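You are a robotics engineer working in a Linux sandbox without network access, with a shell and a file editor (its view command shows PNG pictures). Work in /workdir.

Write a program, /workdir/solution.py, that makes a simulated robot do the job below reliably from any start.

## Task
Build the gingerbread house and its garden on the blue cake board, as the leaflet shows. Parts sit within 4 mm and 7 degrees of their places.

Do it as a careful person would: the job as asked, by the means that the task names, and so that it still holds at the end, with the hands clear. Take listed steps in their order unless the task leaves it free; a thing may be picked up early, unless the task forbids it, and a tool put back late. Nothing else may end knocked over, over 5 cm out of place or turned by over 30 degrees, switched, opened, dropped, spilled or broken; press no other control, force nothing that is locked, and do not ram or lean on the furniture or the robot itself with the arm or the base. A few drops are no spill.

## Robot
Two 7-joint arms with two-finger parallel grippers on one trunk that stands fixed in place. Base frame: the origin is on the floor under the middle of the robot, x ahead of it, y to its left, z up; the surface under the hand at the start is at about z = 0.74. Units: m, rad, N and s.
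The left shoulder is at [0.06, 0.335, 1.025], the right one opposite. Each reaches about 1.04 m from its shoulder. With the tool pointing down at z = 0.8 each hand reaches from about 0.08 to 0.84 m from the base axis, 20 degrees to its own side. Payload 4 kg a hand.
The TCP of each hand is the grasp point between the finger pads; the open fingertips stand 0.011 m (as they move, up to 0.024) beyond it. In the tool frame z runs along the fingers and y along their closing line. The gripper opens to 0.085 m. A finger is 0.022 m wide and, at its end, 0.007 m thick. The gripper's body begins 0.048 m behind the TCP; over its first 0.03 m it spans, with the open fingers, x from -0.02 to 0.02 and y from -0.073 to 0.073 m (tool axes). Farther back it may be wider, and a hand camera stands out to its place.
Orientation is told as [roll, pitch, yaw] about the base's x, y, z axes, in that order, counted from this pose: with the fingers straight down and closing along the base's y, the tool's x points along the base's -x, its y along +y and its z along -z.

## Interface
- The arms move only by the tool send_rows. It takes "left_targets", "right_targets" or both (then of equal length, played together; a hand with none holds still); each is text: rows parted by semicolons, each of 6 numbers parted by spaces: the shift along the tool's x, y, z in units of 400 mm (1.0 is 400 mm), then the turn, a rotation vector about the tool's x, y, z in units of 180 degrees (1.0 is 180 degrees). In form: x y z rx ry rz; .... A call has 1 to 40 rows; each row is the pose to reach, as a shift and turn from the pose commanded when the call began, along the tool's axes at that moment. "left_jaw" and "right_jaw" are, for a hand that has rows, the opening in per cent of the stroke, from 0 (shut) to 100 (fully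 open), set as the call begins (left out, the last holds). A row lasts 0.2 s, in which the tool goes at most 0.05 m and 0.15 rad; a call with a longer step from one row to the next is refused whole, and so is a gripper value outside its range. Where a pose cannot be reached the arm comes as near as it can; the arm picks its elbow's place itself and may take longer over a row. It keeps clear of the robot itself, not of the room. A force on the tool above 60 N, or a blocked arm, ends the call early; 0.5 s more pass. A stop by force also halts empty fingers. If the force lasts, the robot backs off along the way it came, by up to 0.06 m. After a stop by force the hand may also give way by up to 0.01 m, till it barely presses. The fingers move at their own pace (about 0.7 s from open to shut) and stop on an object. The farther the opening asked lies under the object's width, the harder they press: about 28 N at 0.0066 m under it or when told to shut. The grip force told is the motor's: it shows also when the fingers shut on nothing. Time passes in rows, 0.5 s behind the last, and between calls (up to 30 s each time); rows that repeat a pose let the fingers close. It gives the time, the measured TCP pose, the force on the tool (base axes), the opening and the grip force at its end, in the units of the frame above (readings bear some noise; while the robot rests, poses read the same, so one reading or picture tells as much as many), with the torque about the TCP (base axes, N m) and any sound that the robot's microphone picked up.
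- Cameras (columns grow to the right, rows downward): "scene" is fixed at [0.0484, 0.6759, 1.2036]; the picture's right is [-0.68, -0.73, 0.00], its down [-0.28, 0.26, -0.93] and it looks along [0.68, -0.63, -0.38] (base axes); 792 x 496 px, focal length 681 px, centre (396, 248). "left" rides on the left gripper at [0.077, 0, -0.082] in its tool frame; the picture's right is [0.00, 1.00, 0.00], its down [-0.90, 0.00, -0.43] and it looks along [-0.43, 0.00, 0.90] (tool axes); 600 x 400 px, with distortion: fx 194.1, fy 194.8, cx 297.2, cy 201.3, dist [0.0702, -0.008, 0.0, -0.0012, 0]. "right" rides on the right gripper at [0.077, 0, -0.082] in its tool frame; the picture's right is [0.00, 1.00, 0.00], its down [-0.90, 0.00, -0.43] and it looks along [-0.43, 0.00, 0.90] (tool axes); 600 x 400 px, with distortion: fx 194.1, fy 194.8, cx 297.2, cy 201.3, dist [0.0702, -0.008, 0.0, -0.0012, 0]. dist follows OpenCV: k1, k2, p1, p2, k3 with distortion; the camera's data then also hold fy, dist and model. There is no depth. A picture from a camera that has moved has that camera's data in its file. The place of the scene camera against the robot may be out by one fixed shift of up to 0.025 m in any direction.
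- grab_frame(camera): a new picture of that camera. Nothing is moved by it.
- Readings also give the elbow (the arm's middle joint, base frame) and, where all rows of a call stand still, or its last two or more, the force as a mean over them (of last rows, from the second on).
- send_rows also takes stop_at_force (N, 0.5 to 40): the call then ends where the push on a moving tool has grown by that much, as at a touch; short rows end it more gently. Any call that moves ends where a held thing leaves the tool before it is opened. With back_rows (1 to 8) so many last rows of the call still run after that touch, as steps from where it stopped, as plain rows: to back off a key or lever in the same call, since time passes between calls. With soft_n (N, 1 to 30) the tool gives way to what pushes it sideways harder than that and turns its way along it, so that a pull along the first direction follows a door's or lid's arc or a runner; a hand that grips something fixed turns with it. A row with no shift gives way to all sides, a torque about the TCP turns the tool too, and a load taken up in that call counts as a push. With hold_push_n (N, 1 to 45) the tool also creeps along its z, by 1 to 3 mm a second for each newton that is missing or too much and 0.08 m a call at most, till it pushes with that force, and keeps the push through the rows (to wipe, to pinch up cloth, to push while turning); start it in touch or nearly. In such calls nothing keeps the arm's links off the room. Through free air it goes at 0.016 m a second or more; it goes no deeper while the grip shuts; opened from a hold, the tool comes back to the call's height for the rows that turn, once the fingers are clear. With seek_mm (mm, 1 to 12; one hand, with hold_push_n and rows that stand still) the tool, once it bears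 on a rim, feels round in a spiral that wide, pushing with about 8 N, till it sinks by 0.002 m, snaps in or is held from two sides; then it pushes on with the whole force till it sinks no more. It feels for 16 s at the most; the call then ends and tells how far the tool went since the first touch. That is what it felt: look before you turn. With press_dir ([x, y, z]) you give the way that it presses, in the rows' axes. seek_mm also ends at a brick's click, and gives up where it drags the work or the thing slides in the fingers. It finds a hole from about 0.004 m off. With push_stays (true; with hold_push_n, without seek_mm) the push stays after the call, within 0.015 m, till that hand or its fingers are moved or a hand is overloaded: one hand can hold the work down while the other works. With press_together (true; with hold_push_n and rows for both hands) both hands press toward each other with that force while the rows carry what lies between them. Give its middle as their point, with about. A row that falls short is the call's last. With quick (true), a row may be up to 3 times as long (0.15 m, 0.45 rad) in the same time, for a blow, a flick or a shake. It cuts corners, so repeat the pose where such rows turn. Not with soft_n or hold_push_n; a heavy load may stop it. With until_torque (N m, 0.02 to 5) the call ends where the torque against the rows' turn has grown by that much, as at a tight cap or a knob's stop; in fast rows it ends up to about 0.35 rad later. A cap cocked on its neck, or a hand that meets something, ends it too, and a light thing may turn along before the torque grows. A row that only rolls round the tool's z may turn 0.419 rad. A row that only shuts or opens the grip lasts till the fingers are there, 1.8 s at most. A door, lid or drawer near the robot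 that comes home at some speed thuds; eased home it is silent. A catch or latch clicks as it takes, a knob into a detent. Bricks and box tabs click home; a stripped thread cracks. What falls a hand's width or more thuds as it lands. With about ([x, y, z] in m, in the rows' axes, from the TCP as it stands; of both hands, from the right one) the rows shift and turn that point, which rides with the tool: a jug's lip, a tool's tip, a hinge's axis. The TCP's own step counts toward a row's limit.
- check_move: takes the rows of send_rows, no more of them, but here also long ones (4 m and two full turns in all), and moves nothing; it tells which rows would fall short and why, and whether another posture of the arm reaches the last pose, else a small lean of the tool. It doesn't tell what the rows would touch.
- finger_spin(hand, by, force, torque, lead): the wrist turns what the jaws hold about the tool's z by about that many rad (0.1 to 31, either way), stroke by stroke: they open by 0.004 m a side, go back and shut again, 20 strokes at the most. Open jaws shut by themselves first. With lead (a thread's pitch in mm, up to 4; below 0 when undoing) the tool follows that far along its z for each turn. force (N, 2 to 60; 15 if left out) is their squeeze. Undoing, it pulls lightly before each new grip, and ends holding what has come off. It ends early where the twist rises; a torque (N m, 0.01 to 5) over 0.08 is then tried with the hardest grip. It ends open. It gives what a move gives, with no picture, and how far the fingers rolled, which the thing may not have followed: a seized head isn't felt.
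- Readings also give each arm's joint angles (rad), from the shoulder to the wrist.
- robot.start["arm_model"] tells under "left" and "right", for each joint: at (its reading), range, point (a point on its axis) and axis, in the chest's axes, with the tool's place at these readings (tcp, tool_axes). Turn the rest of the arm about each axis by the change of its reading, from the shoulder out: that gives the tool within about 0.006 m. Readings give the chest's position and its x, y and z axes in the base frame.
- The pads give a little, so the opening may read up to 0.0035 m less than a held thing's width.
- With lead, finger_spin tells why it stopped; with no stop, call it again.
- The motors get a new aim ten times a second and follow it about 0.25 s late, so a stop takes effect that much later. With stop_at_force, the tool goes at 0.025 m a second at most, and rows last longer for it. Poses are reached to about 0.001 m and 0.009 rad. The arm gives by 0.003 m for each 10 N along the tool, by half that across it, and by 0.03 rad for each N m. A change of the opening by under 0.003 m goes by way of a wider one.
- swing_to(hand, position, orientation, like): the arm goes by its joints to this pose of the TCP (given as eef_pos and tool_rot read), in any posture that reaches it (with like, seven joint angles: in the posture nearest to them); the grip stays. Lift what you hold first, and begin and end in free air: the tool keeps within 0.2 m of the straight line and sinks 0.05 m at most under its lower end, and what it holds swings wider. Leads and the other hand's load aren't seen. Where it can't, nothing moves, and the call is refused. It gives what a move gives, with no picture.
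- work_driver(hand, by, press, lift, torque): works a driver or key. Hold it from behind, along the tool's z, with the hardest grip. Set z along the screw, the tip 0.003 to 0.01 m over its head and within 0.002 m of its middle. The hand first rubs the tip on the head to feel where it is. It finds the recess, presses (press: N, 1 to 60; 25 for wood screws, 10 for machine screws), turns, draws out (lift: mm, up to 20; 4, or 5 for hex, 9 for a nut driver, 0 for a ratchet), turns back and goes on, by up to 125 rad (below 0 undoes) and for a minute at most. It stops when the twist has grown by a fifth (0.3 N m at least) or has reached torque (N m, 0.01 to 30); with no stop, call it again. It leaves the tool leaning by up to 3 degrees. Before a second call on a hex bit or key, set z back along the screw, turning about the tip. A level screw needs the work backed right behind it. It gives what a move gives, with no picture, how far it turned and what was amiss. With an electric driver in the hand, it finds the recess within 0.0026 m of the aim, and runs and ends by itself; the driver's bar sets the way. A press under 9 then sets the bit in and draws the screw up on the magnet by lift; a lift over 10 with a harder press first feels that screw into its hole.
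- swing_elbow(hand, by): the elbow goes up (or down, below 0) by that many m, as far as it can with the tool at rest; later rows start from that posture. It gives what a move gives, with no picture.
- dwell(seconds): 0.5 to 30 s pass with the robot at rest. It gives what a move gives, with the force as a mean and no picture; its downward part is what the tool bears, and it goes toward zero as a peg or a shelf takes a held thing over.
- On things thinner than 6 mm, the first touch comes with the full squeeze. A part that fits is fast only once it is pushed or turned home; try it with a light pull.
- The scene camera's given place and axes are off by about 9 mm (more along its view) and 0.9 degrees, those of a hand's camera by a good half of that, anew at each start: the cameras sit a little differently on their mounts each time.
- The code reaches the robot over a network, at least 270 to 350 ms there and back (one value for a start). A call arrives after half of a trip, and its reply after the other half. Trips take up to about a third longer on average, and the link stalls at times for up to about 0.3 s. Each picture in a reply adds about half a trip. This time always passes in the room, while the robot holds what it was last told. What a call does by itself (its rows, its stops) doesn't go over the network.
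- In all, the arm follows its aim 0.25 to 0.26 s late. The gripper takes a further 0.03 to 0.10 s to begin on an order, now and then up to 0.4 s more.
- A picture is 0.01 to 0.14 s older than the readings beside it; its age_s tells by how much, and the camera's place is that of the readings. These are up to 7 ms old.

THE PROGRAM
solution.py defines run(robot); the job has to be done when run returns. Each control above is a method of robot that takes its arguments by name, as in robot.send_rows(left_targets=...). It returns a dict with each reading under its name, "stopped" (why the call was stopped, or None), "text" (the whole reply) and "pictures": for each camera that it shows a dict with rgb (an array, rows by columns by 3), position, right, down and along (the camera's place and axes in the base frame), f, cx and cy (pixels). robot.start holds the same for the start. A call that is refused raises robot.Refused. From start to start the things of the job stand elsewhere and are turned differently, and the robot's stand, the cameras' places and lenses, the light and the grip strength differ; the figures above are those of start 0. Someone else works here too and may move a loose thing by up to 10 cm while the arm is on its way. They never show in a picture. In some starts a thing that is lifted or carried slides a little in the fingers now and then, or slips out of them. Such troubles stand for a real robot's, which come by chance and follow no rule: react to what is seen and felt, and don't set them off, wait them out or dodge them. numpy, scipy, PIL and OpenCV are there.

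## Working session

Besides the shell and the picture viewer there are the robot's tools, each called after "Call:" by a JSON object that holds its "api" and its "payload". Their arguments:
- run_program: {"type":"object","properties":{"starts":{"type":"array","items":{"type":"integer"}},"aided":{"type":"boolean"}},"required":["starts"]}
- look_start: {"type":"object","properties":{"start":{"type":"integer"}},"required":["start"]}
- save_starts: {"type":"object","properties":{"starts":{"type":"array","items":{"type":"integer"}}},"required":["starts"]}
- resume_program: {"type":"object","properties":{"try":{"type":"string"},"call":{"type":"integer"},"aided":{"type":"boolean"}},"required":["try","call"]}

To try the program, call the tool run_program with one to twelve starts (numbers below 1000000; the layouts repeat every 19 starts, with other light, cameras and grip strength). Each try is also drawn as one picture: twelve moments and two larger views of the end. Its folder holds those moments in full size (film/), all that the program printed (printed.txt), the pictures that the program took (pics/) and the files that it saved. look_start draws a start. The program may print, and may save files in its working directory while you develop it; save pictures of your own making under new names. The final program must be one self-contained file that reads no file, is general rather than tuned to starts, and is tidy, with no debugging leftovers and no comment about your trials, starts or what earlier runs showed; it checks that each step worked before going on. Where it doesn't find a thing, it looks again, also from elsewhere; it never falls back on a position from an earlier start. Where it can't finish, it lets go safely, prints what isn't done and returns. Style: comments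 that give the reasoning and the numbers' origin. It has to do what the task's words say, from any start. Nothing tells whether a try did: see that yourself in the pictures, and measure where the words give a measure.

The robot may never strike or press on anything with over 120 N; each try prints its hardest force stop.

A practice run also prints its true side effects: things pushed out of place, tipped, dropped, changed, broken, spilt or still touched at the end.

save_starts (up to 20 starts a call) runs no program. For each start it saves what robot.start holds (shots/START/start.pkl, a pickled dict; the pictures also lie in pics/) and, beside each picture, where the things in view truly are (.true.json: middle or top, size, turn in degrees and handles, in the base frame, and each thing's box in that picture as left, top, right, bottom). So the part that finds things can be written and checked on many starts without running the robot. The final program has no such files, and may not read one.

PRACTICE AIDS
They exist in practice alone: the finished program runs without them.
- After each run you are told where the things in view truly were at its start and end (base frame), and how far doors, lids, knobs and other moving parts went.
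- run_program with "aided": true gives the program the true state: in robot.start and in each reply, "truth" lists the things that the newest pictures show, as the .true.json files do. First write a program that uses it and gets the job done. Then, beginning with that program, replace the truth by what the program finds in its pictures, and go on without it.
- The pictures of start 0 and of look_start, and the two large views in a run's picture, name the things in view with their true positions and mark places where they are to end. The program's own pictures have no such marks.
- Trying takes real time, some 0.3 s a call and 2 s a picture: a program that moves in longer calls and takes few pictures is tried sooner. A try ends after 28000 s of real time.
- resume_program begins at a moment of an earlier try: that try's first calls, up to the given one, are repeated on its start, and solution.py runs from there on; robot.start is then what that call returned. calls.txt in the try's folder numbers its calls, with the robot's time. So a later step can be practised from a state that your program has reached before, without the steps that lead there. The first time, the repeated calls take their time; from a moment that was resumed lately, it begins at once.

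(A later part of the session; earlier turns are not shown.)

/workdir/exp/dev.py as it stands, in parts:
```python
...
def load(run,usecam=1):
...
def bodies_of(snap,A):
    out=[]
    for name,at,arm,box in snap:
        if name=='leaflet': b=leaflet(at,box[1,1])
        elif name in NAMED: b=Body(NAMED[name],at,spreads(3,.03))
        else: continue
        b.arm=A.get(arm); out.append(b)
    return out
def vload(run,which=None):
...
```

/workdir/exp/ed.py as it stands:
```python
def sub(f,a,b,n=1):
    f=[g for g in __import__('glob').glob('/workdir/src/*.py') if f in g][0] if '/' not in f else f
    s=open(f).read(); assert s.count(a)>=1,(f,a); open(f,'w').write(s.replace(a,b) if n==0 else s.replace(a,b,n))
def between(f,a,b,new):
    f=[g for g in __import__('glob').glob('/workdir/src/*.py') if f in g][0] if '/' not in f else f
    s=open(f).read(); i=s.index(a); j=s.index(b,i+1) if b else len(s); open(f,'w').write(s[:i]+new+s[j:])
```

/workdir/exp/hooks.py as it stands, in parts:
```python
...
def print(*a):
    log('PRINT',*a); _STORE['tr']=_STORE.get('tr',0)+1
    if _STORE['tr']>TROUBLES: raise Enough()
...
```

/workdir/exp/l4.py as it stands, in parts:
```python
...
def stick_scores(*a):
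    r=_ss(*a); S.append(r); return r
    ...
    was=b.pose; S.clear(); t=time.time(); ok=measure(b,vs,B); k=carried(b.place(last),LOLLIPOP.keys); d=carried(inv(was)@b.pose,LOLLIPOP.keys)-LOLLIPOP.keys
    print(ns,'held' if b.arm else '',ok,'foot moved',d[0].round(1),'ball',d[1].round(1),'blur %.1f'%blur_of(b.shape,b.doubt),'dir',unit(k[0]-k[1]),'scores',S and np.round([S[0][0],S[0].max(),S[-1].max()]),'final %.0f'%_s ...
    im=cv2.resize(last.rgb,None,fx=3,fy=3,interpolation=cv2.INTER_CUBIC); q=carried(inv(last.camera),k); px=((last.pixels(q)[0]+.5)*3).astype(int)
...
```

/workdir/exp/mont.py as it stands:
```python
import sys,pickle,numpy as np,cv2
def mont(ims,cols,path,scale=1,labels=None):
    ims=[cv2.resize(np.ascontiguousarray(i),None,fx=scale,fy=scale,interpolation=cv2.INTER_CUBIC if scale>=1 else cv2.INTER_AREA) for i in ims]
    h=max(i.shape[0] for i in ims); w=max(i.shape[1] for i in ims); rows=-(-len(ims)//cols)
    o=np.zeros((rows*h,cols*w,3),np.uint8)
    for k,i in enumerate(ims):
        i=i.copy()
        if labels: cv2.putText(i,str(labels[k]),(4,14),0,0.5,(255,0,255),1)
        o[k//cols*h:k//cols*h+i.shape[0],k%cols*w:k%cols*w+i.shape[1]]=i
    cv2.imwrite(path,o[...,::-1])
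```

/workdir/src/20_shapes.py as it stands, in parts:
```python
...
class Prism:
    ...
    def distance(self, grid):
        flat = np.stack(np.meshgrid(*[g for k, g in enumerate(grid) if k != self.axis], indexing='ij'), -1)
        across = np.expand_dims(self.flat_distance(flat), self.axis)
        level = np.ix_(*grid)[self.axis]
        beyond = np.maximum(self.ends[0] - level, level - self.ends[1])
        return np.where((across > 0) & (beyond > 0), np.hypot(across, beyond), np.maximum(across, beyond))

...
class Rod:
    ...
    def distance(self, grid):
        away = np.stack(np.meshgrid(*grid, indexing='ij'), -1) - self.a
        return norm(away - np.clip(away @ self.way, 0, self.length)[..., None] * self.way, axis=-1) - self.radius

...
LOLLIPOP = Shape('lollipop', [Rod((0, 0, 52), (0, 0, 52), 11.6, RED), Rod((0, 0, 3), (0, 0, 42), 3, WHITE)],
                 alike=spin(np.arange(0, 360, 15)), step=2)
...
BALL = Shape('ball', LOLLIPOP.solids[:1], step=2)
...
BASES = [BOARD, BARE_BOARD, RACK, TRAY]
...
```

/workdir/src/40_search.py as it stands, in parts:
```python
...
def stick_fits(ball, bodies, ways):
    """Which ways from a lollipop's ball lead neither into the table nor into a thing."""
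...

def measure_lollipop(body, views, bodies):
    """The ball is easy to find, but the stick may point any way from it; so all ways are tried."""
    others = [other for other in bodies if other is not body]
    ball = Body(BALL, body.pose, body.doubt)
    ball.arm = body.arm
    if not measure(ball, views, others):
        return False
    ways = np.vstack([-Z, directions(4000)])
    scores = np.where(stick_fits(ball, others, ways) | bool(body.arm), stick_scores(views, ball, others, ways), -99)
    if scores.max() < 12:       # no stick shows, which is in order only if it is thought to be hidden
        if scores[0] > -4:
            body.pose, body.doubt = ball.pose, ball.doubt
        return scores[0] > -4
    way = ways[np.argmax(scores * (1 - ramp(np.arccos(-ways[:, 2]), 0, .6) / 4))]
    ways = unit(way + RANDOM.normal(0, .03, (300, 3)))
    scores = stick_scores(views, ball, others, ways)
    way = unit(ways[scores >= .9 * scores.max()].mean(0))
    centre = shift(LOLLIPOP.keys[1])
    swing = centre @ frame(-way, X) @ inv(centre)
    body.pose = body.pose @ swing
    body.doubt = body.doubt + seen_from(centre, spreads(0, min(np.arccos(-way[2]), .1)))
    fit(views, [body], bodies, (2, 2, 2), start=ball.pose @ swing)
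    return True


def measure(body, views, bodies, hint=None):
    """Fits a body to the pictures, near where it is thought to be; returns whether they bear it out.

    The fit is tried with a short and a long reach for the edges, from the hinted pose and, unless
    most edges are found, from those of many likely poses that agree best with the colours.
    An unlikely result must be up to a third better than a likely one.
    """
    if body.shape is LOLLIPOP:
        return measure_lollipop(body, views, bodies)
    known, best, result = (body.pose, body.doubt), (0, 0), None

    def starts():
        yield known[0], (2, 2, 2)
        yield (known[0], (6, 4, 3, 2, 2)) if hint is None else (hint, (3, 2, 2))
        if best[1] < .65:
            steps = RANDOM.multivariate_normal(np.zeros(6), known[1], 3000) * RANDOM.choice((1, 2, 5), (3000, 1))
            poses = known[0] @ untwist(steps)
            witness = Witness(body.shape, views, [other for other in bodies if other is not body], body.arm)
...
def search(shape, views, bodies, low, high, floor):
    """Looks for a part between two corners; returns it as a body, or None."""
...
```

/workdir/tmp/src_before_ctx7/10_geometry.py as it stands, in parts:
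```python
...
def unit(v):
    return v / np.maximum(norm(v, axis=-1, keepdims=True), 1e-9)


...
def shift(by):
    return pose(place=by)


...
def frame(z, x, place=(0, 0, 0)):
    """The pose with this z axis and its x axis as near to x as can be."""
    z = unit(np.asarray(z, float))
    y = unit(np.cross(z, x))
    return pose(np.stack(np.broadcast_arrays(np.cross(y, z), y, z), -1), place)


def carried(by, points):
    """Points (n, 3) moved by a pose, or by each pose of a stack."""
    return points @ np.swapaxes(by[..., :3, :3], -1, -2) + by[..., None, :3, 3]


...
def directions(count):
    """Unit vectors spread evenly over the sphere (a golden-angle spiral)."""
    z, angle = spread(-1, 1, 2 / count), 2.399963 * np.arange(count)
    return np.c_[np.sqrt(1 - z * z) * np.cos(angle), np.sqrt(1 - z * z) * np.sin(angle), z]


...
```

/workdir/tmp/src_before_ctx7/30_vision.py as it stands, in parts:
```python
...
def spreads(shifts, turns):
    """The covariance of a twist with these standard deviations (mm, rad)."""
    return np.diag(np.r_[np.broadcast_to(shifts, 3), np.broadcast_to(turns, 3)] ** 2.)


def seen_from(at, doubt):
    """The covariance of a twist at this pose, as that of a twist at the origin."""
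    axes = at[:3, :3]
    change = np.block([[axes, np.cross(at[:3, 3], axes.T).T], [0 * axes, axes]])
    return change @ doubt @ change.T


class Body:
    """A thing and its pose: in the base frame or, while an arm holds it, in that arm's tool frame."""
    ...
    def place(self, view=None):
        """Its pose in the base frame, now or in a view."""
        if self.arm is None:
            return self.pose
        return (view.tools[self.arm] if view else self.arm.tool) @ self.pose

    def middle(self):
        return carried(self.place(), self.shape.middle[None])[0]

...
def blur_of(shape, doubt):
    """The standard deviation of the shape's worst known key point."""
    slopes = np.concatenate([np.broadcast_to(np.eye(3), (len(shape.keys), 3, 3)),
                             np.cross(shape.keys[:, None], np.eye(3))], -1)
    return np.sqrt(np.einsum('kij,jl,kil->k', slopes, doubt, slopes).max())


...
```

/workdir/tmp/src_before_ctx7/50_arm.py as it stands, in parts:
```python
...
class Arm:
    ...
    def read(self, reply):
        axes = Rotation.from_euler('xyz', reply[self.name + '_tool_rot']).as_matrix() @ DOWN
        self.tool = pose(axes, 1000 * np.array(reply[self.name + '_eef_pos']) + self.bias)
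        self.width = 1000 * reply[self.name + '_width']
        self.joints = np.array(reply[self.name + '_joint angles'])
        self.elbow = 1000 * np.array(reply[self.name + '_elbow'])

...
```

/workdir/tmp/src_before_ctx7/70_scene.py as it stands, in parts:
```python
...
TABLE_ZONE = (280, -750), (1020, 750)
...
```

```bash
cd /workdir; export OMP_NUM_THREADS=1 OPENBLAS_NUM_THREADS=1; python - <<'E'
exec(open('exp/ed.py').read())
between('40_search',"def stick_fits(","def measure_lollipop",'''def stick_fits(ball, bodies, ways):
    """Which ways from a lollipop's ball lead neither into the table nor into a thing; the rings on a base are hollow."""
    points = carried(ball.place(), LOLLIPOP.keys[1] + np.array([25, 37, 49])[:, None, None] * ways)
    fixed = [body for body in bodies if body.arm is None]
    fits = points[..., 2] > min(carried(body.pose, body.shape.corners)[:, 2].min() for body in fixed) - 1
    for body in fixed:
        local = carried(inv(body.pose), points)
        fits &= (body.shape.distance(local) > -1) | (local[..., 2] > -1) & (body.shape in BASES)
    return fits.all(0)


''')
E
for r in 014_start23 014_start25; do python exp/l4.py $r | cut -c1-170; cp tmp/o.png tmp/o_$r.png; done
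```

```text
[125]  True foot moved [1.8 0.7 0.5] ball [1.  0.6 0.5] blur 1.5 dir [-0.74 -0.66 -0.13] scores [52. 55. 53.] final 52 3.1s
[125, 126]  True foot moved [ 0.2 -0.9 -0.1] ball [ 0.7 -1.9 -0.1] blur 0.7 dir [-0.74 -0.65 -0.16] scores [100. 103. 103.] final 100 1.3s
[128]  True foot moved [-0.7 -0.8  0.3] ball [-0.5  0.3  0.2] blur 2.1 dir [-0.74 -0.65 -0.14] scores [41. 45. 43.] final 41 0.6s
[129, 130] held True foot moved [-0.4  0.1 -0.7] ball [-0.5 -0.1 -0.7] blur 0.6 dir [ 0. -0. -1.] scores [62. 66. 67.] final 63 1.3s
[131, 132] held True foot moved [ 0.4  0.3 -0.9] ball [ 0.4  0.2 -0.9] blur 6.2 dir [-0.01  0.01 -1.  ] scores [24. 28. 26.] final 24 1.2s
[133, 134]  True foot moved [ 0.8 -5.3  0.6] ball [ 1.5 -1.3  0.4] blur 0.8 dir [-0.04  0.03 -1.  ] scores [31. 32. 34.] final 32 1.6s
[133, 134, 135]  True foot moved [ 0.2 -6.5  0.5] ball [ 0.6 -0.5  0.2] blur 0.7 dir [-0.03  0.03 -1.  ] scores [32. 35. 39.] final 34 2.1s
[133, 134, 135, 136]  True foot moved [ 0.4 -6.9 -0. ] ball [ 0.6 -0.6 -0.4] blur 0.6 dir [-0.03  0.03 -1.  ] scores [33. 38. 45.] final 41 2.6s
[138, 139]  True foot moved [-2.  -9.1  0.9] ball [-0.3  0.5 -0. ] blur 1.1 dir [-0.07  0.   -1.  ] scores [17. 21. 21.] final 17 1.7s
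[137, 138, 139]  True foot moved [-1.9 -7.5  0.7] ball [-0.3  0.6 -0. ] blur 1.0 dir [-0.06  0.03 -1.  ] scores [22. 23. 24.] final 21 1.9s
[141]  True foot moved [ 0.3  1.1 -0.1] ball [ 0.2  1.  -0.1] blur 1.7 dir [ 0.89 -0.42 -0.15] scores [45. 48. 46.] final 45 0.9s
[142, 143] held True foot moved [0.7 0.9 0.4] ball [-0.2  0.6  0.4] blur 0.6 dir [ 0.   -0.01 -1.  ] scores [67. 67. 74.] final 69 1.6s
[144, 145] held True foot moved [-10.5  -1.8   1. ] ball [ 0.3  0.4 -0.2] blur 8.0 dir [-0.09  0.2  -0.98] scores [39. 55. 56.] final 52 1.5s
[144, 145, 146] held True foot moved [-6.3 -1.1  0.3] ball [ 0.3  0.3 -0.2] blur 1.0 dir [-0.05  0.12 -0.99] scores [43. 54. 62.] final 59 1.8s
[147, 148]  True foot moved [-7.  -1.3  0.3] ball [-3.2 -2.7  0.2] blur 1.5 dir [ 0.02  0.06 -1.  ] scores [43. 54. 59.] final 46 1.7s
[147, 148, 149]  True foot moved [-4.3 -1.3  0.8] ball [-0.3 -0.5  0.6] blur 0.6 dir [ 0.05  0.01 -1.  ] scores [58. 66. 68.] final 55 2.1s
[150, 152, 151]  True foot moved [-0.1 -4.2 -0.3] ball [-0.2  0.2 -0.4] blur 1.0 dir [-0.   -0.08 -1.  ] scores [34. 40. 46.] final 30 2.0s
[153]  True foot moved [ 0.7 -7.3  0.5] ball [-0.1 -0.1 -0. ] blur 2.2 dir [-0.08 -0.11 -0.99] scores [13. 20. 22.] final 10 0.8s
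[153, 154]  True foot moved [ 0.1 -5.4 -0. ] ball [-0.4  0.2 -0.3] blur 1.6 dir [-0.05 -0.1  -0.99] scores [16. 27. 32.] final 16 1.5s
[153, 154, 155]  True foot moved [ 0.3 -3.4 -0.2] ball [-0.1  0.2 -0.3] blur 1.9 dir [-0.01 -0.09 -1.  ] scores [28. 39. 45.] final 25 2.0s
[157]  True foot moved [-21.1  42.3  74.7] ball [ 1.3  1.4 -0.4] blur 7.0 dir [0.64 0.62 0.45] scores [ 6. 45. 46.] final 2 0.9s
[158, 159] held False foot moved [-0.  0.  0.] ball [-0. -0.  0.] blur 9.0 dir [ 0.  0. -1.] scores [] final 69 1.4s
[158, 159, 160] held True foot moved [0.2 0.2 0.7] ball [ 0.3 -0.   0.7] blur 0.6 dir [-0.01  0.   -1.  ] scores [74. 74. 81.] final 76 1.7s
[161, 162] held True foot moved [-48.   -7.6  71.2] ball [-0.4  0.8 -0. ] blur 1.9 dir [-0.56  0.74  0.37] scores [11. 23. 27.] final 12 2.2s
[163, 164]  True foot moved [-1.2 42.1 81.1] ball [ 0.8 -1.2  0.5] blur 5.5 dir [0.76 0.39 0.53] scores [ 2. 34. 36.] final 3 1.2s
[200]  True foot moved [-0.3  0.4  0.2] ball [-0.6  0.6  0.2] blur 3.3 dir [-0.05  0.04 -1.  ] scores [-1.  8.  8.] final -1 0.6s
[201, 202] held False foot moved [-0. -0.  0.] ball [-0. -0.  0.] blur 9.1 dir [-0.  0. -1.] scores [] final 39 1.0s
[201, 202, 203] held True foot moved [-0.4 -0.2  1.2] ball [ 0.  -0.8  1.2] blur 0.6 dir [ 0.02 -0.01 -1.  ] scores [81. 81. 87.] final 80 1.9s
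[204, 205] held True foot moved [-0.4 -0.3  0.2] ball [-0.5 -0.2  0.2] blur 7.0 dir [-0.    0.01 -1.  ] scores [-0.  6.  6.] final -0 0.9s
[206, 207]  True foot moved [-0.5  1.  -0.2] ball [-0.8  1.6 -0.2] blur 2.8 dir [-0.01  0.01 -1.  ] scores [-3.  9.  9.] final -3 1.0s
[209, 210]  True foot moved [-2.4  0.7 -2. ] ball [-2.1 -1.4 -2.1] blur 0.9 dir [-0.06  0.12 -0.99] scores [11. 30. 30.] final 16 1.2s
[208, 209]  True foot moved [-7.5  0.4 -2. ] ball [-1.7 -1.4 -2.4] blur 5.6 dir [-0.11  0.21 -0.97] scores [10. 31. 29.] final 16 0.9s
[121]  True foot moved [-0.3  0.5  0.1] ball [0.1 0.  0.1] blur 2.1 dir [ 0.25 -0.96 -0.14] scores [19. 19. 20.] final 19 3.1s
[122, 123] held True foot moved [-1.3  2.2  0.6] ball [-0.4 -0.5  0.5] blur 0.7 dir [ 0.02  0.04 -1.  ] scores [29. 41. 38.] final 32 1.6s
[122, 123, 124] held True foot moved [ 0.2 -0.8 -0. ] ball [ 0.2  0.4 -0. ] blur 0.6 dir [ 0.01  0.03 -1.  ] scores [60. 66. 68.] final 57 1.9s
[125, 126] held True foot moved [ 3.9 -6.8 -1. ] ball [ 0.3 -0.2 -1.6] blur 8.2 dir [-0.02 -0.14 -0.99] scores [ 1. 17. 17.] final 7 1.7s
[125, 126, 127] held True foot moved [43.6 27.1 44.5] ball [-0.1 -0.1 -0.7] blur 0.7 dir [ 0.99 -0.03 -0.13] scores [18. 42. 46.] final 19 2.0s
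[125, 126, 127, 128] held True foot moved [-2.4  6.2  0.6] ball [0.1 0.3 0.2] blur 0.7 dir [ 0.01  0.13 -0.99] scores [25. 47. 53.] final 50 2.3s
[129, 130]  True foot moved [ 6.1 -4.6  1. ] ball [-2.5  5.4 -0.7] blur 1.1 dir [ 0.02 -0.25 -0.97] scores [11. 24. 26.] final 19 1.7s
[129, 130, 131]  True foot moved [-5.2 25.6 96.8] ball [-0.2  0.5 -0.5] blur 0.9 dir [0.21 0.5  0.84] scores [15. 40. 41.] final 32 2.1s
[129, 130, 131, 132]  True foot moved [-1.4 -0.1 -0.6] ball [-0.   0.2 -0.6] blur 1.5 dir [-0.04 -0.08 -1.  ] scores [17. 35. 40.] final 22 2.5s
[133, 135, 134]  True foot moved [ 0.3 -1.   0.5] ball [-0.6  0.1  0.4] blur 0.9 dir [-0.01 -0.12 -0.99] scores [26. 26. 28.] final 23 2.6s
[136]  True foot moved [-15.3 -34.   16. ] ball [ 0.6 -0.1  0.1] blur 3.9 dir [-0.62 -0.44 -0.65] scores [10. 26. 27.] final 13 0.9s
[136, 137]  True foot moved [-4.  -8.1  1. ] ball [-0.1  0.   0.2] blur 1.1 dir [-0.15 -0.2  -0.97] scores [ 8. 24. 25.] final 16 1.3s
[139]  True foot moved [-0.4 -0.3  0.2] ball [-0.6 -0.4  0.2] blur 3.4 dir [-0.   -0.13 -0.99] scores [0. 8. 8.] final 0 0.7s
[140, 141] held True foot moved [-0.  -0.4 -0.6] ball [-0.4  0.2 -0.6] blur 1.0 dir [ 0.   -0.01 -1.  ] scores [23. 23. 25.] final 18 1.3s
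[140, 141, 142] held True foot moved [-0.1 -0.2  1. ] ball [ 0.9 -0.2  1. ] blur 0.7 dir [-0. -0. -1.] scores [23. 36. 39.] final 33 1.6s
[143, 144] held True foot moved [-0.2 -0.1  0. ] ball [-0.5  0.1  0. ] blur 6.8 dir [-0.   -0.01 -1.  ] scores [ 6. 11. 11.] final 6 1.2s
[143, 144, 145] held True foot moved [ 4.4  5.8 -0.1] ball [-0.4  0.4 -0.6] blur 1.6 dir [ 0.13  0.03 -0.99] scores [ 1. 18. 24.] final 20 1.4s
[143, 144, 145, 146] held True foot moved [6.8 2.6 0.2] ball [-0.   0.3 -0.3] blur 1.0 dir [ 0.13  0.01 -0.99] scores [ 4. 29. 35.] final 32 1.6s
[147, 148]  True foot moved [-0.1 -3.2 -1.3] ball [-4.1 -0.  -1.6] blur 1.9 dir [ 0.01 -0.05 -1.  ] scores [10. 22. 23.] final 12 1.2s
[147, 148, 149]  True foot moved [ 4.3 -1.7 -0.4] ball [-0.5 -0.2 -0.7] blur 1.5 dir [ 0.07 -0.05 -1.  ] scores [24. 38. 45.] final 28 1.9s
[147, 148, 149, 150]  True foot moved [ 0.2  0.5 -0.1] ball [-0.2 -0.1 -0.1] blur 0.9 dir [ 0.02  0.04 -1.  ] scores [45. 58. 69.] final 47 2.1s
[151, 153, 152]  True foot moved [ 3.9 -5.1  0.6] ball [0.6 0.7 0.2] blur 1.2 dir [ 0.01 -0.11 -0.99] scores [ 5. 15. 16.] final 5 2.1s
[151, 152, 153]  True foot moved [ 3.9 -5.1  0.6] ball [0.6 0.7 0.2] blur 1.2 dir [ 0.01 -0.11 -0.99] scores [ 6. 15. 17.] final 6 1.8s
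[154]  True foot moved [-16.   38.8  83.4] ball [-0.5 -0.1  0.5] blur 5.7 dir [0.15 0.75 0.65] scores [ 1. 21. 21.] final 21 1.0s
[154, 155]  True foot moved [43.6 18.8 72.6] ball [-0.4  0.3 -0.1] blur 1.0 dir [ 0.89 -0.21  0.41] scores [12. 41. 48.] final -14 1.5s
[154, 155, 156]  True foot moved [ 7.6 -2.8  0.1] ball [ 0.2  0.  -0.5] blur 1.2 dir [ 0.16 -0.08 -0.98] scores [16. 29. 36.] final 13 1.9s
[158]  True foot moved [ 7.3 -7.   0.9] ball [-0.3 -0.6 -0. ] blur 2.1 dir [ 0.1  -0.14 -0.98] scores [ 0. 13. 14.] final 2 0.9s
[159, 160] held True foot moved [ 4.6 -5.   0.9] ball [ 0.8 -0.   0.5] blur 0.8 dir [ 0.01 -0.12 -0.99] scores [-2. 44. 45.] final 43 1.6s
[159, 160, 161] held True foot moved [-0.  -0.1 -1. ] ball [-0.5  0.4 -1.1] blur 0.6 dir [ 0.01 -0.12 -0.99] scores [70. 77. 78.] final 76 1.8s
[162, 163] held True foot moved [ 4.8  4.  -1.2] ball [-2.4  0.9 -1.8] blur 2.0 dir [ 0.15 -0.03 -0.99] scores [ 9. 28. 30.] final 22 1.5s
[162, 163, 164] held True foot moved [-2.   5.6 -2.2] ball [-2.9  1.2 -2.4] blur 1.9 dir [ 0.07  0.06 -1.  ] scores [ 9. 22. 30.] final 15 2.5s
[162, 163, 164, 165] held True foot moved [0.7 4.1 1.2] ball [ 1.3 -0.   1.1] blur 1.3 dir [ 0.11 -0.   -0.99] scores [14. 23. 23.] final 6 1.9s
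[166, 167] held True foot moved [-1.5 -0.   1. ] ball [ 1.3 -0.4  0.9] blur 1.4 dir [-0.04  0.03 -1.  ] scores [32. 32. 34.] final 29 1.3s
[166, 167, 168] held True foot moved [-0.5  0.   0.4] ball [ 0.5 -0.1  0.4] blur 0.7 dir [-0.04  0.04 -1.  ] scores [50. 51. 52.] final 44 1.7s
[169, 170] held True foot moved [-0.4  0.7  0.6] ball [ 0.2 -0.4  0.6] blur 1.3 dir [ 0.    0.02 -1.  ] scores [ 5. 14. 19.] final 7 1.3s
[171, 172]  True foot moved [ 40.3 -32.   50.4] ball [-0.5  0.1  0.9] blur 1.3 dir [ 0.31 -0.95 -0.05] scores [ 6. 33. 33.] final 11 1.7s
[171, 172, 173]  True foot moved [ 0.4 -3.5  0.9] ball [ 0.6 -0.   0.7] blur 1.3 dir [-0.01 -0.05 -1.  ] scores [14. 36. 41.] final 13 2.2s
[171, 172, 173, 174]  True foot moved [-0.2 -0.3 -0.9] ball [-0.3  0.9 -0.9] blur 0.7 dir [-0.01 -0.02 -1.  ] scores [17. 32. 43.] final 21 2.7s
[176]  True foot moved [-0.5 -0.5 -0.2] ball [-0.3  0.4 -0.2] blur 2.2 dir [ 0.22 -0.98 -0.  ] scores [21. 22. 24.] final 20 0.9s
[177, 178] held True foot moved [ -1.8   6.9 105.3] ball [0.3 0.8 1.7] blur 0.7 dir [-0.06 -0.1   0.99] scores [16. 70. 77.] final 70 1.5s
[177, 178, 179] held True foot moved [-0.1 -0.4  0.5] ball [-0.4  0.6  0.5] blur 0.5 dir [ 0.06  0.01 -1.  ] scores [68. 75. 79.] final 63 2.8s
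[180, 181] held True foot moved [ 1.5  0.1 -1.2] ball [ 0.5  0.2 -1.2] blur 1.1 dir [-0.01  0.01 -1.  ] scores [ 9. 17. 21.] final 7 1.4s
[182, 183]  True foot moved [20.2 30.  89.6] ball [ 0.3  0.4 -0.3] blur 0.7 dir [-0.66  0.08  0.74] scores [10. 46. 48.] final 36 1.5s
[224, 225]  True foot moved [-5.6  5.   1.1] ball [0.1 0.  0.6] blur 5.7 dir [-0.04  0.14 -0.99] scores [ 6. 16. 17.] final 5 1.6s
[224, 226, 225]  True foot moved [-4.3  4.5  1.2] ball [ 0.1 -0.2  0.8] blur 5.7 dir [-0.02  0.12 -0.99] scores [ 8. 21. 24.] final 8 2.1s
```

```bash
cd /workdir; export OMP_NUM_THREADS=1 OPENBLAS_NUM_THREADS=1; python - <<'E'
exec(open('exp/ed.py').read())
between('40_search',"def measure_lollipop(","def measure(body",'''def find_stick(body, views, bodies):
    """Turns a lollipop about its ball if the stick points elsewhere than thought; returns False if no way is borne out.

    Beads and icing are white stripes too, so another way must be far better than the expected ones.
    """
    others = [other for other in bodies if other is not body]
    ball = Body(BALL, body.pose, body.doubt)
    ball.arm = body.arm
    if not measure(ball, views, others):
        return True
    ways = directions(4000)
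    scores = np.where(stick_fits(ball, others, ways) | bool(body.arm), stick_scores(views, ball, others, ways), -99)
    expected = scores[ways[:, 2] < -np.cos(.25)].max()
    if scores.max() < max(12, 30 + 3 * expected):
        return expected > -4
    centre = shift(LOLLIPOP.keys[1])
    body.pose = ball.pose @ centre @ frame(-ways[scores.argmax()], X) @ inv(centre)
    body.doubt = body.doubt + seen_from(centre, spreads(0, .1))
    return True


''')
sub('40_search','''    if body.shape is LOLLIPOP:
        return measure_lollipop(body, views, bodies)
''','''    if body.shape is LOLLIPOP and not find_stick(body, views, bodies):
        return False
''')
E
sed -i 's/S and np.round(\[S\[0\]\[0\],S\[0\].max(),S\[-1\].max()\])/S and np.round([S[0][directions(4000)[:,2]<-np.cos(.25)].max(),S[0].max()])/' exp/l4.py
(python exp/l4.py 014_start32 > tmp/a.txt; cp tmp/o.png tmp/o32.png) & for r in 014_start23 014_start25; do python exp/l4.py $r ; done > tmp/b.txt; wait; sed -e 's/  */ /g; s/foot moved //; s/final.*//' tmp/a.txt | head -42;  echo; sed -e 's/  */ /g; s/foot moved //; s/final.*//' tmp/b.txt
```

```text
[125] True [ 0.2 -0.7 -0.6] ball [-0.5 0.4 -0.6] blur 2.4 dir [-0.97 -0.22 0.05] scores [-3. 17.] 
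[125, 126] True [51.9 5.1 51.5] ball [ 0.1 0.9 -0.3] blur 1.2 dir [ 0.19 -0.97 -0.15] scores [-17. 35.] 
[125, 126, 127] True [51.7 4.7 51.7] ball [-0.1 0.6 -0.2] blur 0.6 dir [ 0.19 -0.97 -0.14] scores [-41. 106.] 
[128, 129, 130] True [52.1 4.5 51.7] ball [ 0.3 0.7 -0.3] blur 0.9 dir [ 0.2 -0.97 -0.14] scores [-26. 64.] 
[131] True [ 40.5 -31.9 48.8] ball [-0.4 0. 0.5] blur 5.8 dir [ 0.05 -0.83 0.56] scores [-13. 41.] 
[131, 132] True [ 0.3 -0.1 -0. ] ball [-0.2 -0.2 -0. ] blur 1.2 dir [ 0.61 0.78 -0.14] scores [ 99. 102.] 
[131, 132, 133] True [51.2 3.7 53.3] ball [-0.6 -0.5 0.1] blur 1.0 dir [ 0.2 -0.97 -0.15] scores [-30. 106.] 
[135, 134] True [-0.2 -0.1 0. ] ball [-0.5 0.4 0. ] blur 1.0 dir [ 0.61 0.78 -0.13] scores [42. 42.] 
[136, 134, 135] True [51.9 3.1 53.2] ball [ 0. -0. 0.2] blur 0.8 dir [ 0.19 -0.97 -0.13] scores [-18. 74.] 
[137] True [ 49.9 -15. 52.1] ball [ 0.2 0.1 -0.2] blur 5.8 dir [ 0.15 -0.96 0.22] scores [-11. 58.] 
[137, 138] True [51.7 -1.1 53.2] ball [-0.3 1.5 0.1] blur 3.1 dir [ 0.17 -0.98 -0.02] scores [-27. 147.] 
[137, 138, 139] True [52.2 0.7 53.5] ball [ 0.2 0. -0.1] blur 2.7 dir [ 0.18 -0.98 -0.08] scores [-34. 196.] 
[140, 142, 141] True [ 0.2 -0.4 0.4] ball [0.2 0. 0.4] blur 0.9 dir [ 0.61 0.78 -0.12] scores [66. 66.] 
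[140, 141, 142] True [ 0.2 -0.4 0.4] ball [0.2 0. 0.4] blur 0.9 dir [ 0.61 0.78 -0.12] scores [66. 66.] 
[143] True [ 14.5 -49.6 49.7] ball [-0.3 0.1 0.8] blur 2.7 dir [-0.07 -0.36 0.93] scores [-10. 52.] 
[143, 144] True [51.2 3.5 55.5] ball [-0.6 -0.5 0.4] blur 1.2 dir [ 0.19 -0.97 -0.14] scores [-24. 65.] 
[143, 144, 145] True [ 0.2 -0.7 -0.2] ball [ 0.1 -0.4 -0.2] blur 1.0 dir [ 0.61 0.78 -0.13] scores [74. 74.] 
[147] True [35.1 -8. 89.2] ball [-0.1 -0.1 -0.2] blur 5.8 dir [ 0.83 -0.54 0.15] scores [ 1. 35.] 
[148, 149] held True [-2.6 -4.4 1.8] ball [-0.2 0.2 1.5] blur 1.3 dir [ 0. -0.1 -0.99] scores [20. 65.] 
[148, 149, 150] held True [ -7.3 -14.2 2.8] ball [-0. -0.6 0.4] blur 0.7 dir [ 0. -0.36 -0.93] scores [30. 98.] 
[148, 149, 150, 151] held True [51.5 7.1 50.7] ball [ 0. -0.1 0.5] blur 0.5 dir [ 0.8 0.59 -0.06] scores [ 24. 141.] 
[152, 153] held True [52.1 5.2 50.1] ball [ 0.4 -0.3 0.7] blur 0.9 dir [ 0.83 0.56 -0.05] scores [11. 68.] 
[152, 153, 154] held True [52.2 5.8 49.5] ball [ 0.6 -0.1 0.4] blur 0.6 dir [ 0.82 0.57 -0.06] scores [ 25. 109.] 
[152, 153, 154, 155] held True [51.1 5.5 48.6] ball [-0.6 -0.4 -0.7] blur 0.6 dir [ 0.82 0.57 -0.04] scores [ 23. 145.] 
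[158, 160, 159] True [49. 11.3 3.6] ball [ 2.6 -1.9 -29.1] blur 0.9 dir [ 0.63 0.66 -0.4 ] scores [ 1. 30.] 
[161] False [ 0. -0. 0.] ball [-0. -0. -0.] blur 3.9 dir [-0.09 0.04 -1. ] scores [1. 5.] 
[161, 162] False [ 0. 0. -0.] ball [ 0. 0. -0.] blur 3.9 dir [-0.09 0.04 -0.99] scores [ 0. 10.] 
[161, 162, 163] False [ 0. 0. -0.] ball [ 0. 0. -0.] blur 3.9 dir [-0.1 0.03 -0.99] scores [ 0. 10.] 
[165] True [46.5 -1.5 71.3] ball [-1.6 -0.1 -0.4] blur 3.4 dir [0.86 0.41 0.31] scores [ 0. 46.] 
[166, 167] held True [46.2 11.4 32.1] ball [-0.3 -0.5 0.1] blur 0.8 dir [ 0.68 0.63 -0.39] scores [-2. 74.] 
[166, 167, 168] held True [51.7 6.2 51.9] ball [0.1 0.2 1.1] blur 0.6 dir [ 0.67 0.63 -0.4 ] scores [ 5. 102.] 
[166, 167, 168, 169] held True [51.9 6.4 49.8] ball [ 0.3 0.5 -1.1] blur 0.5 dir [ 0.68 0.62 -0.4 ] scores [ -7. 101.] 
[170, 171] held True [51.2 6.4 49.5] ball [-0.4 0.1 -0.7] blur 0.6 dir [-0.49 0.71 -0.51] scores [-16. 92.] 
[170, 171, 172] held True [50.9 9.3 49.1] ball [-0.3 0.4 -0.8] blur 0.5 dir [-0.52 0.72 -0.47] scores [-43. 160.] 
[170, 171, 172, 173] held True [50.8 9.6 49.2] ball [-0.4 0.5 -0.8] blur 0.4 dir [-0.52 0.72 -0.47] scores [-61. 217.] 
[177, 178] held True [49.8 9.3 45.8] ball [-0.9 0.1 0.4] blur 0.7 dir [ 0.36 0.18 -0.92] scores [-6. 72.] 
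[177, 178, 179] held True [50.4 6.2 47.3] ball [-1. 0.1 0.3] blur 0.6 dir [ 0.42 0.14 -0.9 ] scores [-14. 89.] 
[177, 178, 179, 180] held True [50.5 6.5 46.9] ball [-0.8 0. 0.5] blur 0.5 dir [ 0.4 0.14 -0.9 ] scores [-36. 127.] 
[181, 182] held True [50.8 6. 47.1] ball [-0.6 0.2 0.6] blur 0.9 dir [ 0.41 0.13 -0.9 ] scores [-4. 40.] 
[184, 185] held True [50.5 7.2 47.3] ball [-0.7 -0.1 0.9] blur 0.6 dir [-0.95 -0.12 0.3 ] scores [-6. 79.] 
[184, 185, 186] held True [51.1 7.3 46.3] ball [-0.1 -0.3 -0.1] blur 0.5 dir [-0.95 -0.12 0.3 ] scores [-14. 147.] 
[184, 185, 186, 187] held True [51.5 7. 48.2] ball [ 0.2 -0.5 -0. ] blur 0.5 dir [-0.95 -0.11 0.3 ] scores [-28. 218.] 

[125] True [1.8 0.9 0.4] ball [1.1 0.6 0.4] blur 1.5 dir [-0.74 -0.66 -0.14] scores [54. 55.] 
[125, 126] True [ 0.2 -0.9 -0.1] ball [ 0.7 -1.9 -0.1] blur 0.7 dir [-0.74 -0.65 -0.16] scores [103. 103.] 
[128] True [-0.8 -0.4 0.3] ball [-0.5 -0.2 0.3] blur 2.1 dir [-0.74 -0.65 -0.16] scores [42. 45.] 
[129, 130] held True [-0.3 0.1 -0.7] ball [-0.5 -0.1 -0.7] blur 0.6 dir [ 0. -0. -1.] scores [66. 66.] 
[131, 132] held True [ 0.4 0.4 -0.9] ball [ 0.4 0.1 -0.9] blur 6.2 dir [-0.01 0.01 -1. ] scores [24. 28.] 
[133, 134] True [ 1.1 -4.3 0.5] ball [ 1.4 -1.4 0.5] blur 1.0 dir [-0.03 0.05 -1. ] scores [32. 32.] 
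[133, 134, 135] True [-0.8 0.2 0.3] ball [ 0.7 -0.6 0.2] blur 0.7 dir [-0.04 0.16 -0.99] scores [34. 34.] 
[133, 134, 135, 136] True [-0.7 0.1 -0.4] ball [ 0.6 -0.7 -0.4] blur 0.6 dir [-0.04 0.17 -0.98] scores [38. 38.] 
[138, 139] True [-1.7 -7.1 0.6] ball [-0.3 0.6 -0. ] blur 1.1 dir [-0.06 0.04 -1. ] scores [21. 21.] 
[137, 138, 139] True [-1.8 -7. 0.6] ball [-0.3 0.6 0. ] blur 1.0 dir [-0.06 0.04 -1. ] scores [23. 23.] 
[141] True [ 0.3 1.1 -0.1] ball [ 0.2 1. -0.1] blur 1.7 dir [ 0.89 -0.42 -0.15] scores [47. 48.] 
[142, 143] held True [0.8 0.9 0.4] ball [-0.2 0.6 0.4] blur 0.6 dir [ 0. -0.01 -1. ] scores [66. 66.] 
[144, 145] held True [-0. 0.3 -0. ] ball [ 0.4 0.3 -0. ] blur 6.2 dir [-0. 0.01 -1. ] scores [55. 55.] 
[144, 145, 146] held True [ 1.2 0.4 -0.1] ball [ 0.3 0.3 -0.1] blur 0.7 dir [ 0. -0.02 -1. ] scores [55. 55.] 
[147, 148] True [-0.1 -0.2 0.3] ball [-3.2 -2.7 0.2] blur 0.7 dir [ 0.07 -0.06 -1. ] scores [54. 54.] 
[147, 148, 149] True [-0.4 -0.8 0.6] ball [-0.3 -0.4 0.6] blur 0.6 dir [ 0.07 -0.06 -1. ] scores [66. 66.] 
[150, 152, 151] True [-0.3 -1.4 -0.3] ball [-0.3 0.2 -0.3] blur 0.8 dir [ 0.05 -0.06 -1. ] scores [40. 40.] 
[153] True [ 0.2 0. -0. ] ball [-0.1 -0. -0. ] blur 2.6 dir [ 0.06 -0.07 -1. ] scores [20. 20.] 
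[153, 154] True [-0.1 0.1 -0.2] ball [-0.3 0.1 -0.2] blur 2.1 dir [ 0.06 -0.07 -1. ] scores [27. 27.] 
[153, 154, 155] True [ 0.1 0. -0.2] ball [-0.1 0.2 -0.2] blur 0.9 dir [ 0.05 -0.07 -1. ] scores [39. 39.] 
[157] True [ 0.6 -0.1 0.6] ball [0.8 0.6 0.6] blur 2.8 dir [ 0.05 -0.06 -1. ] scores [ 7. 45.] 
[158, 159] held True [-2.1 -0.4 0.6] ball [-0.5 0.3 0.6] blur 0.7 dir [-0.02 0.02 -1. ] scores [] 
[158, 159, 160] held True [0.3 0.2 0.8] ball [ 0.3 -0.1 0.8] blur 0.6 dir [-0.01 0. -1. ] scores [78. 78.] 
[161, 162] held True [-6.2 -1.7 0.5] ball [-0.5 0.6 0.1] blur 0.9 dir [-0.09 0.08 -0.99] scores [16. 22.] 
[163, 164] True [ 0.4 -0.6 0.5] ball [ 0.8 -1.4 0.4] blur 2.1 dir [-0.07 0.09 -0.99] scores [ 8. 34.] 
[200] True [-0.3 0.4 0.2] ball [-0.6 0.6 0.2] blur 3.3 dir [-0.05 0.04 -1. ] scores [6. 8.] 
[201, 202] held True [ 0.7 -0.8 -0.2] ball [-0.3 0.1 -0.2] blur 1.2 dir [ 0.02 -0.01 -1. ] scores [] 
[201, 202, 203] held True [-0.4 -0.2 1.3] ball [ 0.1 -0.9 1.3] blur 0.6 dir [ 0.01 -0.01 -1. ] scores [75. 75.] 
[204, 205] held True [-0.3 0.7 0.2] ball [-0.5 -0.5 0.2] blur 0.9 dir [-0. 0.03 -1. ] scores [6. 6.] 
[206, 207] True [-0.6 -0.8 -0.1] ball [-0.8 1.6 -0.2] blur 1.2 dir [-0.01 -0.02 -1. ] scores [8. 9.] 
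[209, 210] True [-2.3 0.6 -2. ] ball [-2.1 -1.4 -2. ] blur 0.9 dir [-0.06 0.12 -0.99] scores [30. 30.] 
[208, 209] True [-1.9 0.6 -2.4] ball [-1.7 -1.4 -2.4] blur 2.2 dir [-0.06 0.12 -0.99] scores [27. 32.] 
[121] True [-0.4 0.6 0. ] ball [0. 0.1 0. ] blur 2.1 dir [ 0.25 -0.96 -0.15] scores [19. 19.] 
[122, 123] held True [-1.3 2.2 0.6] ball [-0.5 -0.5 0.5] blur 0.7 dir [ 0.03 0.04 -1. ] scores [36. 41.] 
[122, 123, 124] held True [ 0.4 -0.2 -0.2] ball [ 0.1 0. -0.2] blur 0.6 dir [ 0.02 0.04 -1. ] scores [61. 67.] 
[125, 126] held True [ 0.1 -0.1 -1. ] ball [ 0.1 -0. -1. ] blur 7.0 dir [-0. 0. -1.] scores [15. 17.] 
[125, 126, 127] held True [-0.2 -0. -0.8] ball [-0.1 -0. -0.8] blur 2.6 dir [-0. 0. -1.] scores [34. 42.] 
[125, 126, 127, 128] held True [ 0.5 -0.3 0.3] ball [0.1 0.4 0.3] blur 1.0 dir [-0.01 -0.01 -1. ] scores [47. 47.] 
[129, 130] True [-2.1 2.8 -0.6] ball [-2.5 5.4 -0.6] blur 2.1 dir [-0.04 -0.04 -1. ] scores [18. 24.] 
[129, 130, 131] True [-0.5 0.1 -0.3] ball [-0.3 0.5 -0.3] blur 1.9 dir [-0.03 -0.06 -1. ] scores [31. 40.] 
[129, 130, 131, 132] True [ 1.5 -1.6 -0.4] ball [-0.1 0.2 -0.4] blur 0.7 dir [-0.01 -0.14 -0.99] scores [35. 35.] 
[133, 135, 134] True [ 0.2 -0.9 0.5] ball [-0.5 0.1 0.5] blur 0.9 dir [-0.01 -0.12 -0.99] scores [26. 26.] 
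[136] True [ 0.3 -0.1 -0. ] ball [ 0.4 -0.2 -0. ] blur 2.5 dir [-0. -0.11 -0.99] scores [18. 26.] 
[136, 137] True [-0.5 -0.4 0.2] ball [-0. 0.1 0.2] blur 0.9 dir [-0.01 -0.12 -0.99] scores [20. 24.] 
[139] True [-0.4 -0.3 0.2] ball [-0.6 -0.5 0.2] blur 3.4 dir [-0. -0.13 -0.99] scores [8. 8.] 
[140, 141] held True [ 0.1 -0.4 -0.5] ball [-0.3 0.2 -0.5] blur 1.0 dir [ 0. -0.01 -1. ] scores [23. 23.] 
[140, 141, 142] held True [-0.1 -0.2 0.9] ball [ 0.9 -0.3 0.9] blur 0.7 dir [ 0. -0. -1.] scores [36. 36.] 
[143, 144] held True [-1.8 2.1 -0.4] ball [-0.7 0.2 -0.4] blur 2.2 dir [ 0. 0.04 -1. ] scores [11. 11.] 
[143, 144, 145] held True [-2. 1. -0.6] ball [-0.5 0.3 -0.6] blur 1.7 dir [-0.02 0.02 -1. ] scores [18. 18.] 
[143, 144, 145, 146] held True [-2.7 1.3 -0.2] ball [ 0.2 0.1 -0.3] blur 1.1 dir [-0.04 0.1 -0.99] scores [29. 29.] 
[147, 148] True [-4.1 -1. -1.7] ball [-4.1 -0. -1.7] blur 1.6 dir [-0.03 0.02 -1. ] scores [22. 22.] 
[147, 148, 149] True [-0.6 0.6 -0.6] ball [-0.4 -0.1 -0.6] blur 1.1 dir [ 0.02 0.04 -1. ] scores [38. 38.] 
[147, 148, 149, 150] True [-0.3 0.7 -0.1] ball [-0.2 -0. -0.1] blur 0.9 dir [ 0.01 0.05 -1. ] scores [59. 59.] 
[151, 153, 152] True [-0.5 2.1 0.5] ball [0.6 0.6 0.5] blur 1.1 dir [ 0.02 0.05 -1. ] scores [15. 15.] 
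[151, 152, 153] True [-0.6 2.4 0.5] ball [0.6 0.6 0.5] blur 1.1 dir [ 0.02 0.06 -1. ] scores [16. 16.] 
[154] True [-0.2 0.2 -0.1] ball [-0. -0.1 -0.1] blur 3.0 dir [ 0.03 0.07 -1. ] scores [ 3. 21.] 
[154, 155] True [ 1.8 -0.2 -0.1] ball [-0.4 0.2 -0.1] blur 1.9 dir [ 0.06 0.06 -1. ] scores [23. 41.] 
[154, 155, 156] True [-0.4 -0.7 -0.5] ball [ 0.2 -0.1 -0.5] blur 0.8 dir [ 0.05 0.04 -1. ] scores [30. 30.] 
[158] True [-0.2 -0.3 0. ] ball [-0.3 -0.5 0. ] blur 3.4 dir [ 0.05 0.04 -1. ] scores [ 9. 13.] 
[159, 160] held True [ 4.5 -4.9 0.9] ball [0.8 0. 0.5] blur 0.8 dir [ 0.01 -0.12 -0.99] scores [44. 44.] 
[159, 160, 161] held True [-0. -0.1 -1.1] ball [-0.5 0.4 -1.1] blur 0.6 dir [ 0.01 -0.12 -0.99] scores [78. 78.] 
[162, 163] held True [-2.4 1. -2. ] ball [-2.5 0.6 -2. ] blur 3.4 dir [ 0.01 0. -1. ] scores [26. 28.] 
[162, 163, 164] held True [ 0.1 0.4 -1.6] ball [-2.3 0.6 -1.7] blur 1.7 dir [ 0.04 -0.03 -1. ] scores [21. 21.] 
[162, 163, 164, 165] held True [-0.6 0.3 1.2] ball [ 1.4 -0.1 1.2] blur 1.4 dir [ 0.05 -0.04 -1. ] scores [23. 23.] 
[166, 167] held True [-1.5 -0. 1.1] ball [ 1.4 -0.4 1. ] blur 1.4 dir [-0.04 0.03 -1. ] scores [31. 31.] 
[166, 167, 168] held True [-0.5 0. 0.4] ball [ 0.5 -0.1 0.4] blur 0.7 dir [-0.04 0.04 -1. ] scores [51. 51.] 
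[169, 170] held True [1. 0.3 0.7] ball [-0. -0.2 0.6] blur 1.2 dir [ 0.02 -0.01 -1. ] scores [13. 14.] 
[171, 172] True [-0.6 -0.2 1.1] ball [-0.4 0.1 1.1] blur 1.8 dir [ 0.02 0.01 -1. ] scores [20. 33.] 
[171, 172, 173] True [-0.8 -0.7 0.8] ball [0.6 0.1 0.7] blur 0.9 dir [-0. 0. -1.] scores [36. 36.] 
[171, 172, 173, 174] True [-0.1 -0.1 -0.9] ball [-0.4 0.9 -0.9] blur 0.7 dir [-0. -0.01 -1. ] scores [32. 32.] 
[176] True [-0.4 -0.7 -0.3] ball [-0.2 0.3 -0.3] blur 2.2 dir [ 0.22 -0.98 -0.01] scores [22. 22.] 
[177, 178] held True [-1.3 -1.4 1.7] ball [0.4 0.3 1.7] blur 0.7 dir [ 0.05 -0.01 -1. ] scores [23. 70.] 
[177, 178, 179] held True [-0.2 -0.3 0.6] ball [-0.2 0.5 0.5] blur 0.6 dir [ 0.06 0. -1. ] scores [74. 74.] 
[180, 181] held True [ 1.5 0.1 -1.1] ball [ 0.5 0.2 -1.2] blur 1.0 dir [-0.01 0.01 -1. ] scores [17. 17.] 
[182, 183] True [-0. -0.8 -0.2] ball [ 0.3 0.4 -0.2] blur 1.0 dir [ 0. 0.01 -1. ] scores [16. 46.] 
[224, 225] True [ 0.1 -0. 0.5] ball [0.3 0.1 0.5] blur 2.2 dir [-0. -0. -1.] scores [16. 16.] 
[224, 226, 225] True [ 0.1 -0.2 0.7] ball [ 0.2 -0.1 0.7] blur 2.1 dir [-0. -0. -1.] scores [21. 21.] 
```

```bash
cd /workdir; export OMP_NUM_THREADS=1 OPENBLAS_NUM_THREADS=1; cat > exp/l8.py <<'E'
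exec(open('exp/dev.py').read())
for run in sys.argv[1:]:
    st=sorted(glob.glob(f'runs/{run}/state*.pkl'))[0]; p=pickle.load(open(st,'rb')); n=p['n'][1]
    A,V=vload(run,range(n)); B=bodies_of(p['bodies'],A); old=[b for b in B if b.shape is LOLLIPOP]; B=[b for b in B if b.shape is not LOLLIPOP]; t=time.time()
    for _ in range(2):
        b=search(LOLLIPOP,list(V.values()),B,(*TABLE_ZONE[0],744),(*TABLE_ZONE[1],790),740)
        if b:
            B.append(b); k=carried(b.pose,LOLLIPOP.keys); o=min(old,key=lambda o:norm(o.middle()-b.middle())); q=carried(o.pose,LOLLIPOP.keys)
            print(run,k[1].round(),unit(k[0]-k[1]),'old',q[1].round(),unit(q[0]-q[1]),'blur %.1f'%blur_of(b.shape,b.doubt),'%.0fs'%(time.time()-t))
        else: print(run,None)
E
python exp/l8.py 014_start32 014_start20 014_start21 014_start36 > tmp/a.txt & python exp/l8.py 014_start23 014_start25 014_start26; wait; cat tmp/a.txt
```

```text
014_start23 [ 361. -128.  752.] [ 0.89 -0.42 -0.16] old [ 361. -128.  753.] [ 0.9  -0.41 -0.15] blur 1.1 16s
014_start23 [ 524. -533.  751.] [-0.75 -0.65 -0.15] old [ 524. -533.  751.] [-0.75 -0.65 -0.13] blur 1.2 23s
014_start25 [659. -63. 753.] [ 0.22 -0.98  0.01] old [659. -63. 753.] [ 0.22 -0.98  0.02] blur 0.6 15s
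014_start25 [466. -21. 753.] [ 0.25 -0.96 -0.13] old [466. -22. 753.] [ 0.25 -0.96 -0.13] blur 0.8 23s
014_start26 [ 789. -324.  751.] [-0.75 -0.64 -0.14] old [ 789. -324.  751.] [-0.75 -0.65 -0.14] blur 1.1 13s
014_start26 [ 359. -422.  759.] [-0.28  0.92 -0.26] old [ 359. -422.  759.] [-0.28  0.92 -0.26] blur 1.5 21s
014_start32 [ 457. -357.  753.] [ 0.61  0.78 -0.14] old [ 457. -357.  753.] [ 0.62  0.78 -0.13] blur 1.0 16s
014_start32 [ 408. -313.  753.] [ 0.19 -0.97 -0.12] old [ 408. -313.  753.] [-0.98 -0.2   0.03] blur 1.5 24s
014_start20 [ 573. -329.  760.] [-0.67  0.73 -0.15] old [ 573. -329.  760.] [-0.67  0.73 -0.14] blur 0.9 15s
014_start20 [ 570. -249.  760.] [ 0.88 -0.48  0.04] old [ 571. -249.  760.] [ 0.88 -0.48  0.04] blur 0.8 22s
014_start21 [ 561. -156.  760.] [ 0.34 -0.92 -0.18] old [ 561. -156.  760.] [ 0.34 -0.92 -0.17] blur 0.8 14s
014_start21 [ 901. -141.  751.] [ 0.29 -0.95 -0.08] old [ 901. -141.  752.] [ 0.3  -0.95 -0.09] blur 1.2 21s
014_start36 [ 593. -430.  752.] [ 0.17  0.98 -0.14] old [ 593. -430.  752.] [ 0.17  0.98 -0.12] blur 1.0 14s
014_start36 [ 518. -388.  752.] [0.48 0.88 0.02] old [ 518. -388.  752.] [0.48 0.87 0.02] blur 0.9 22s
```

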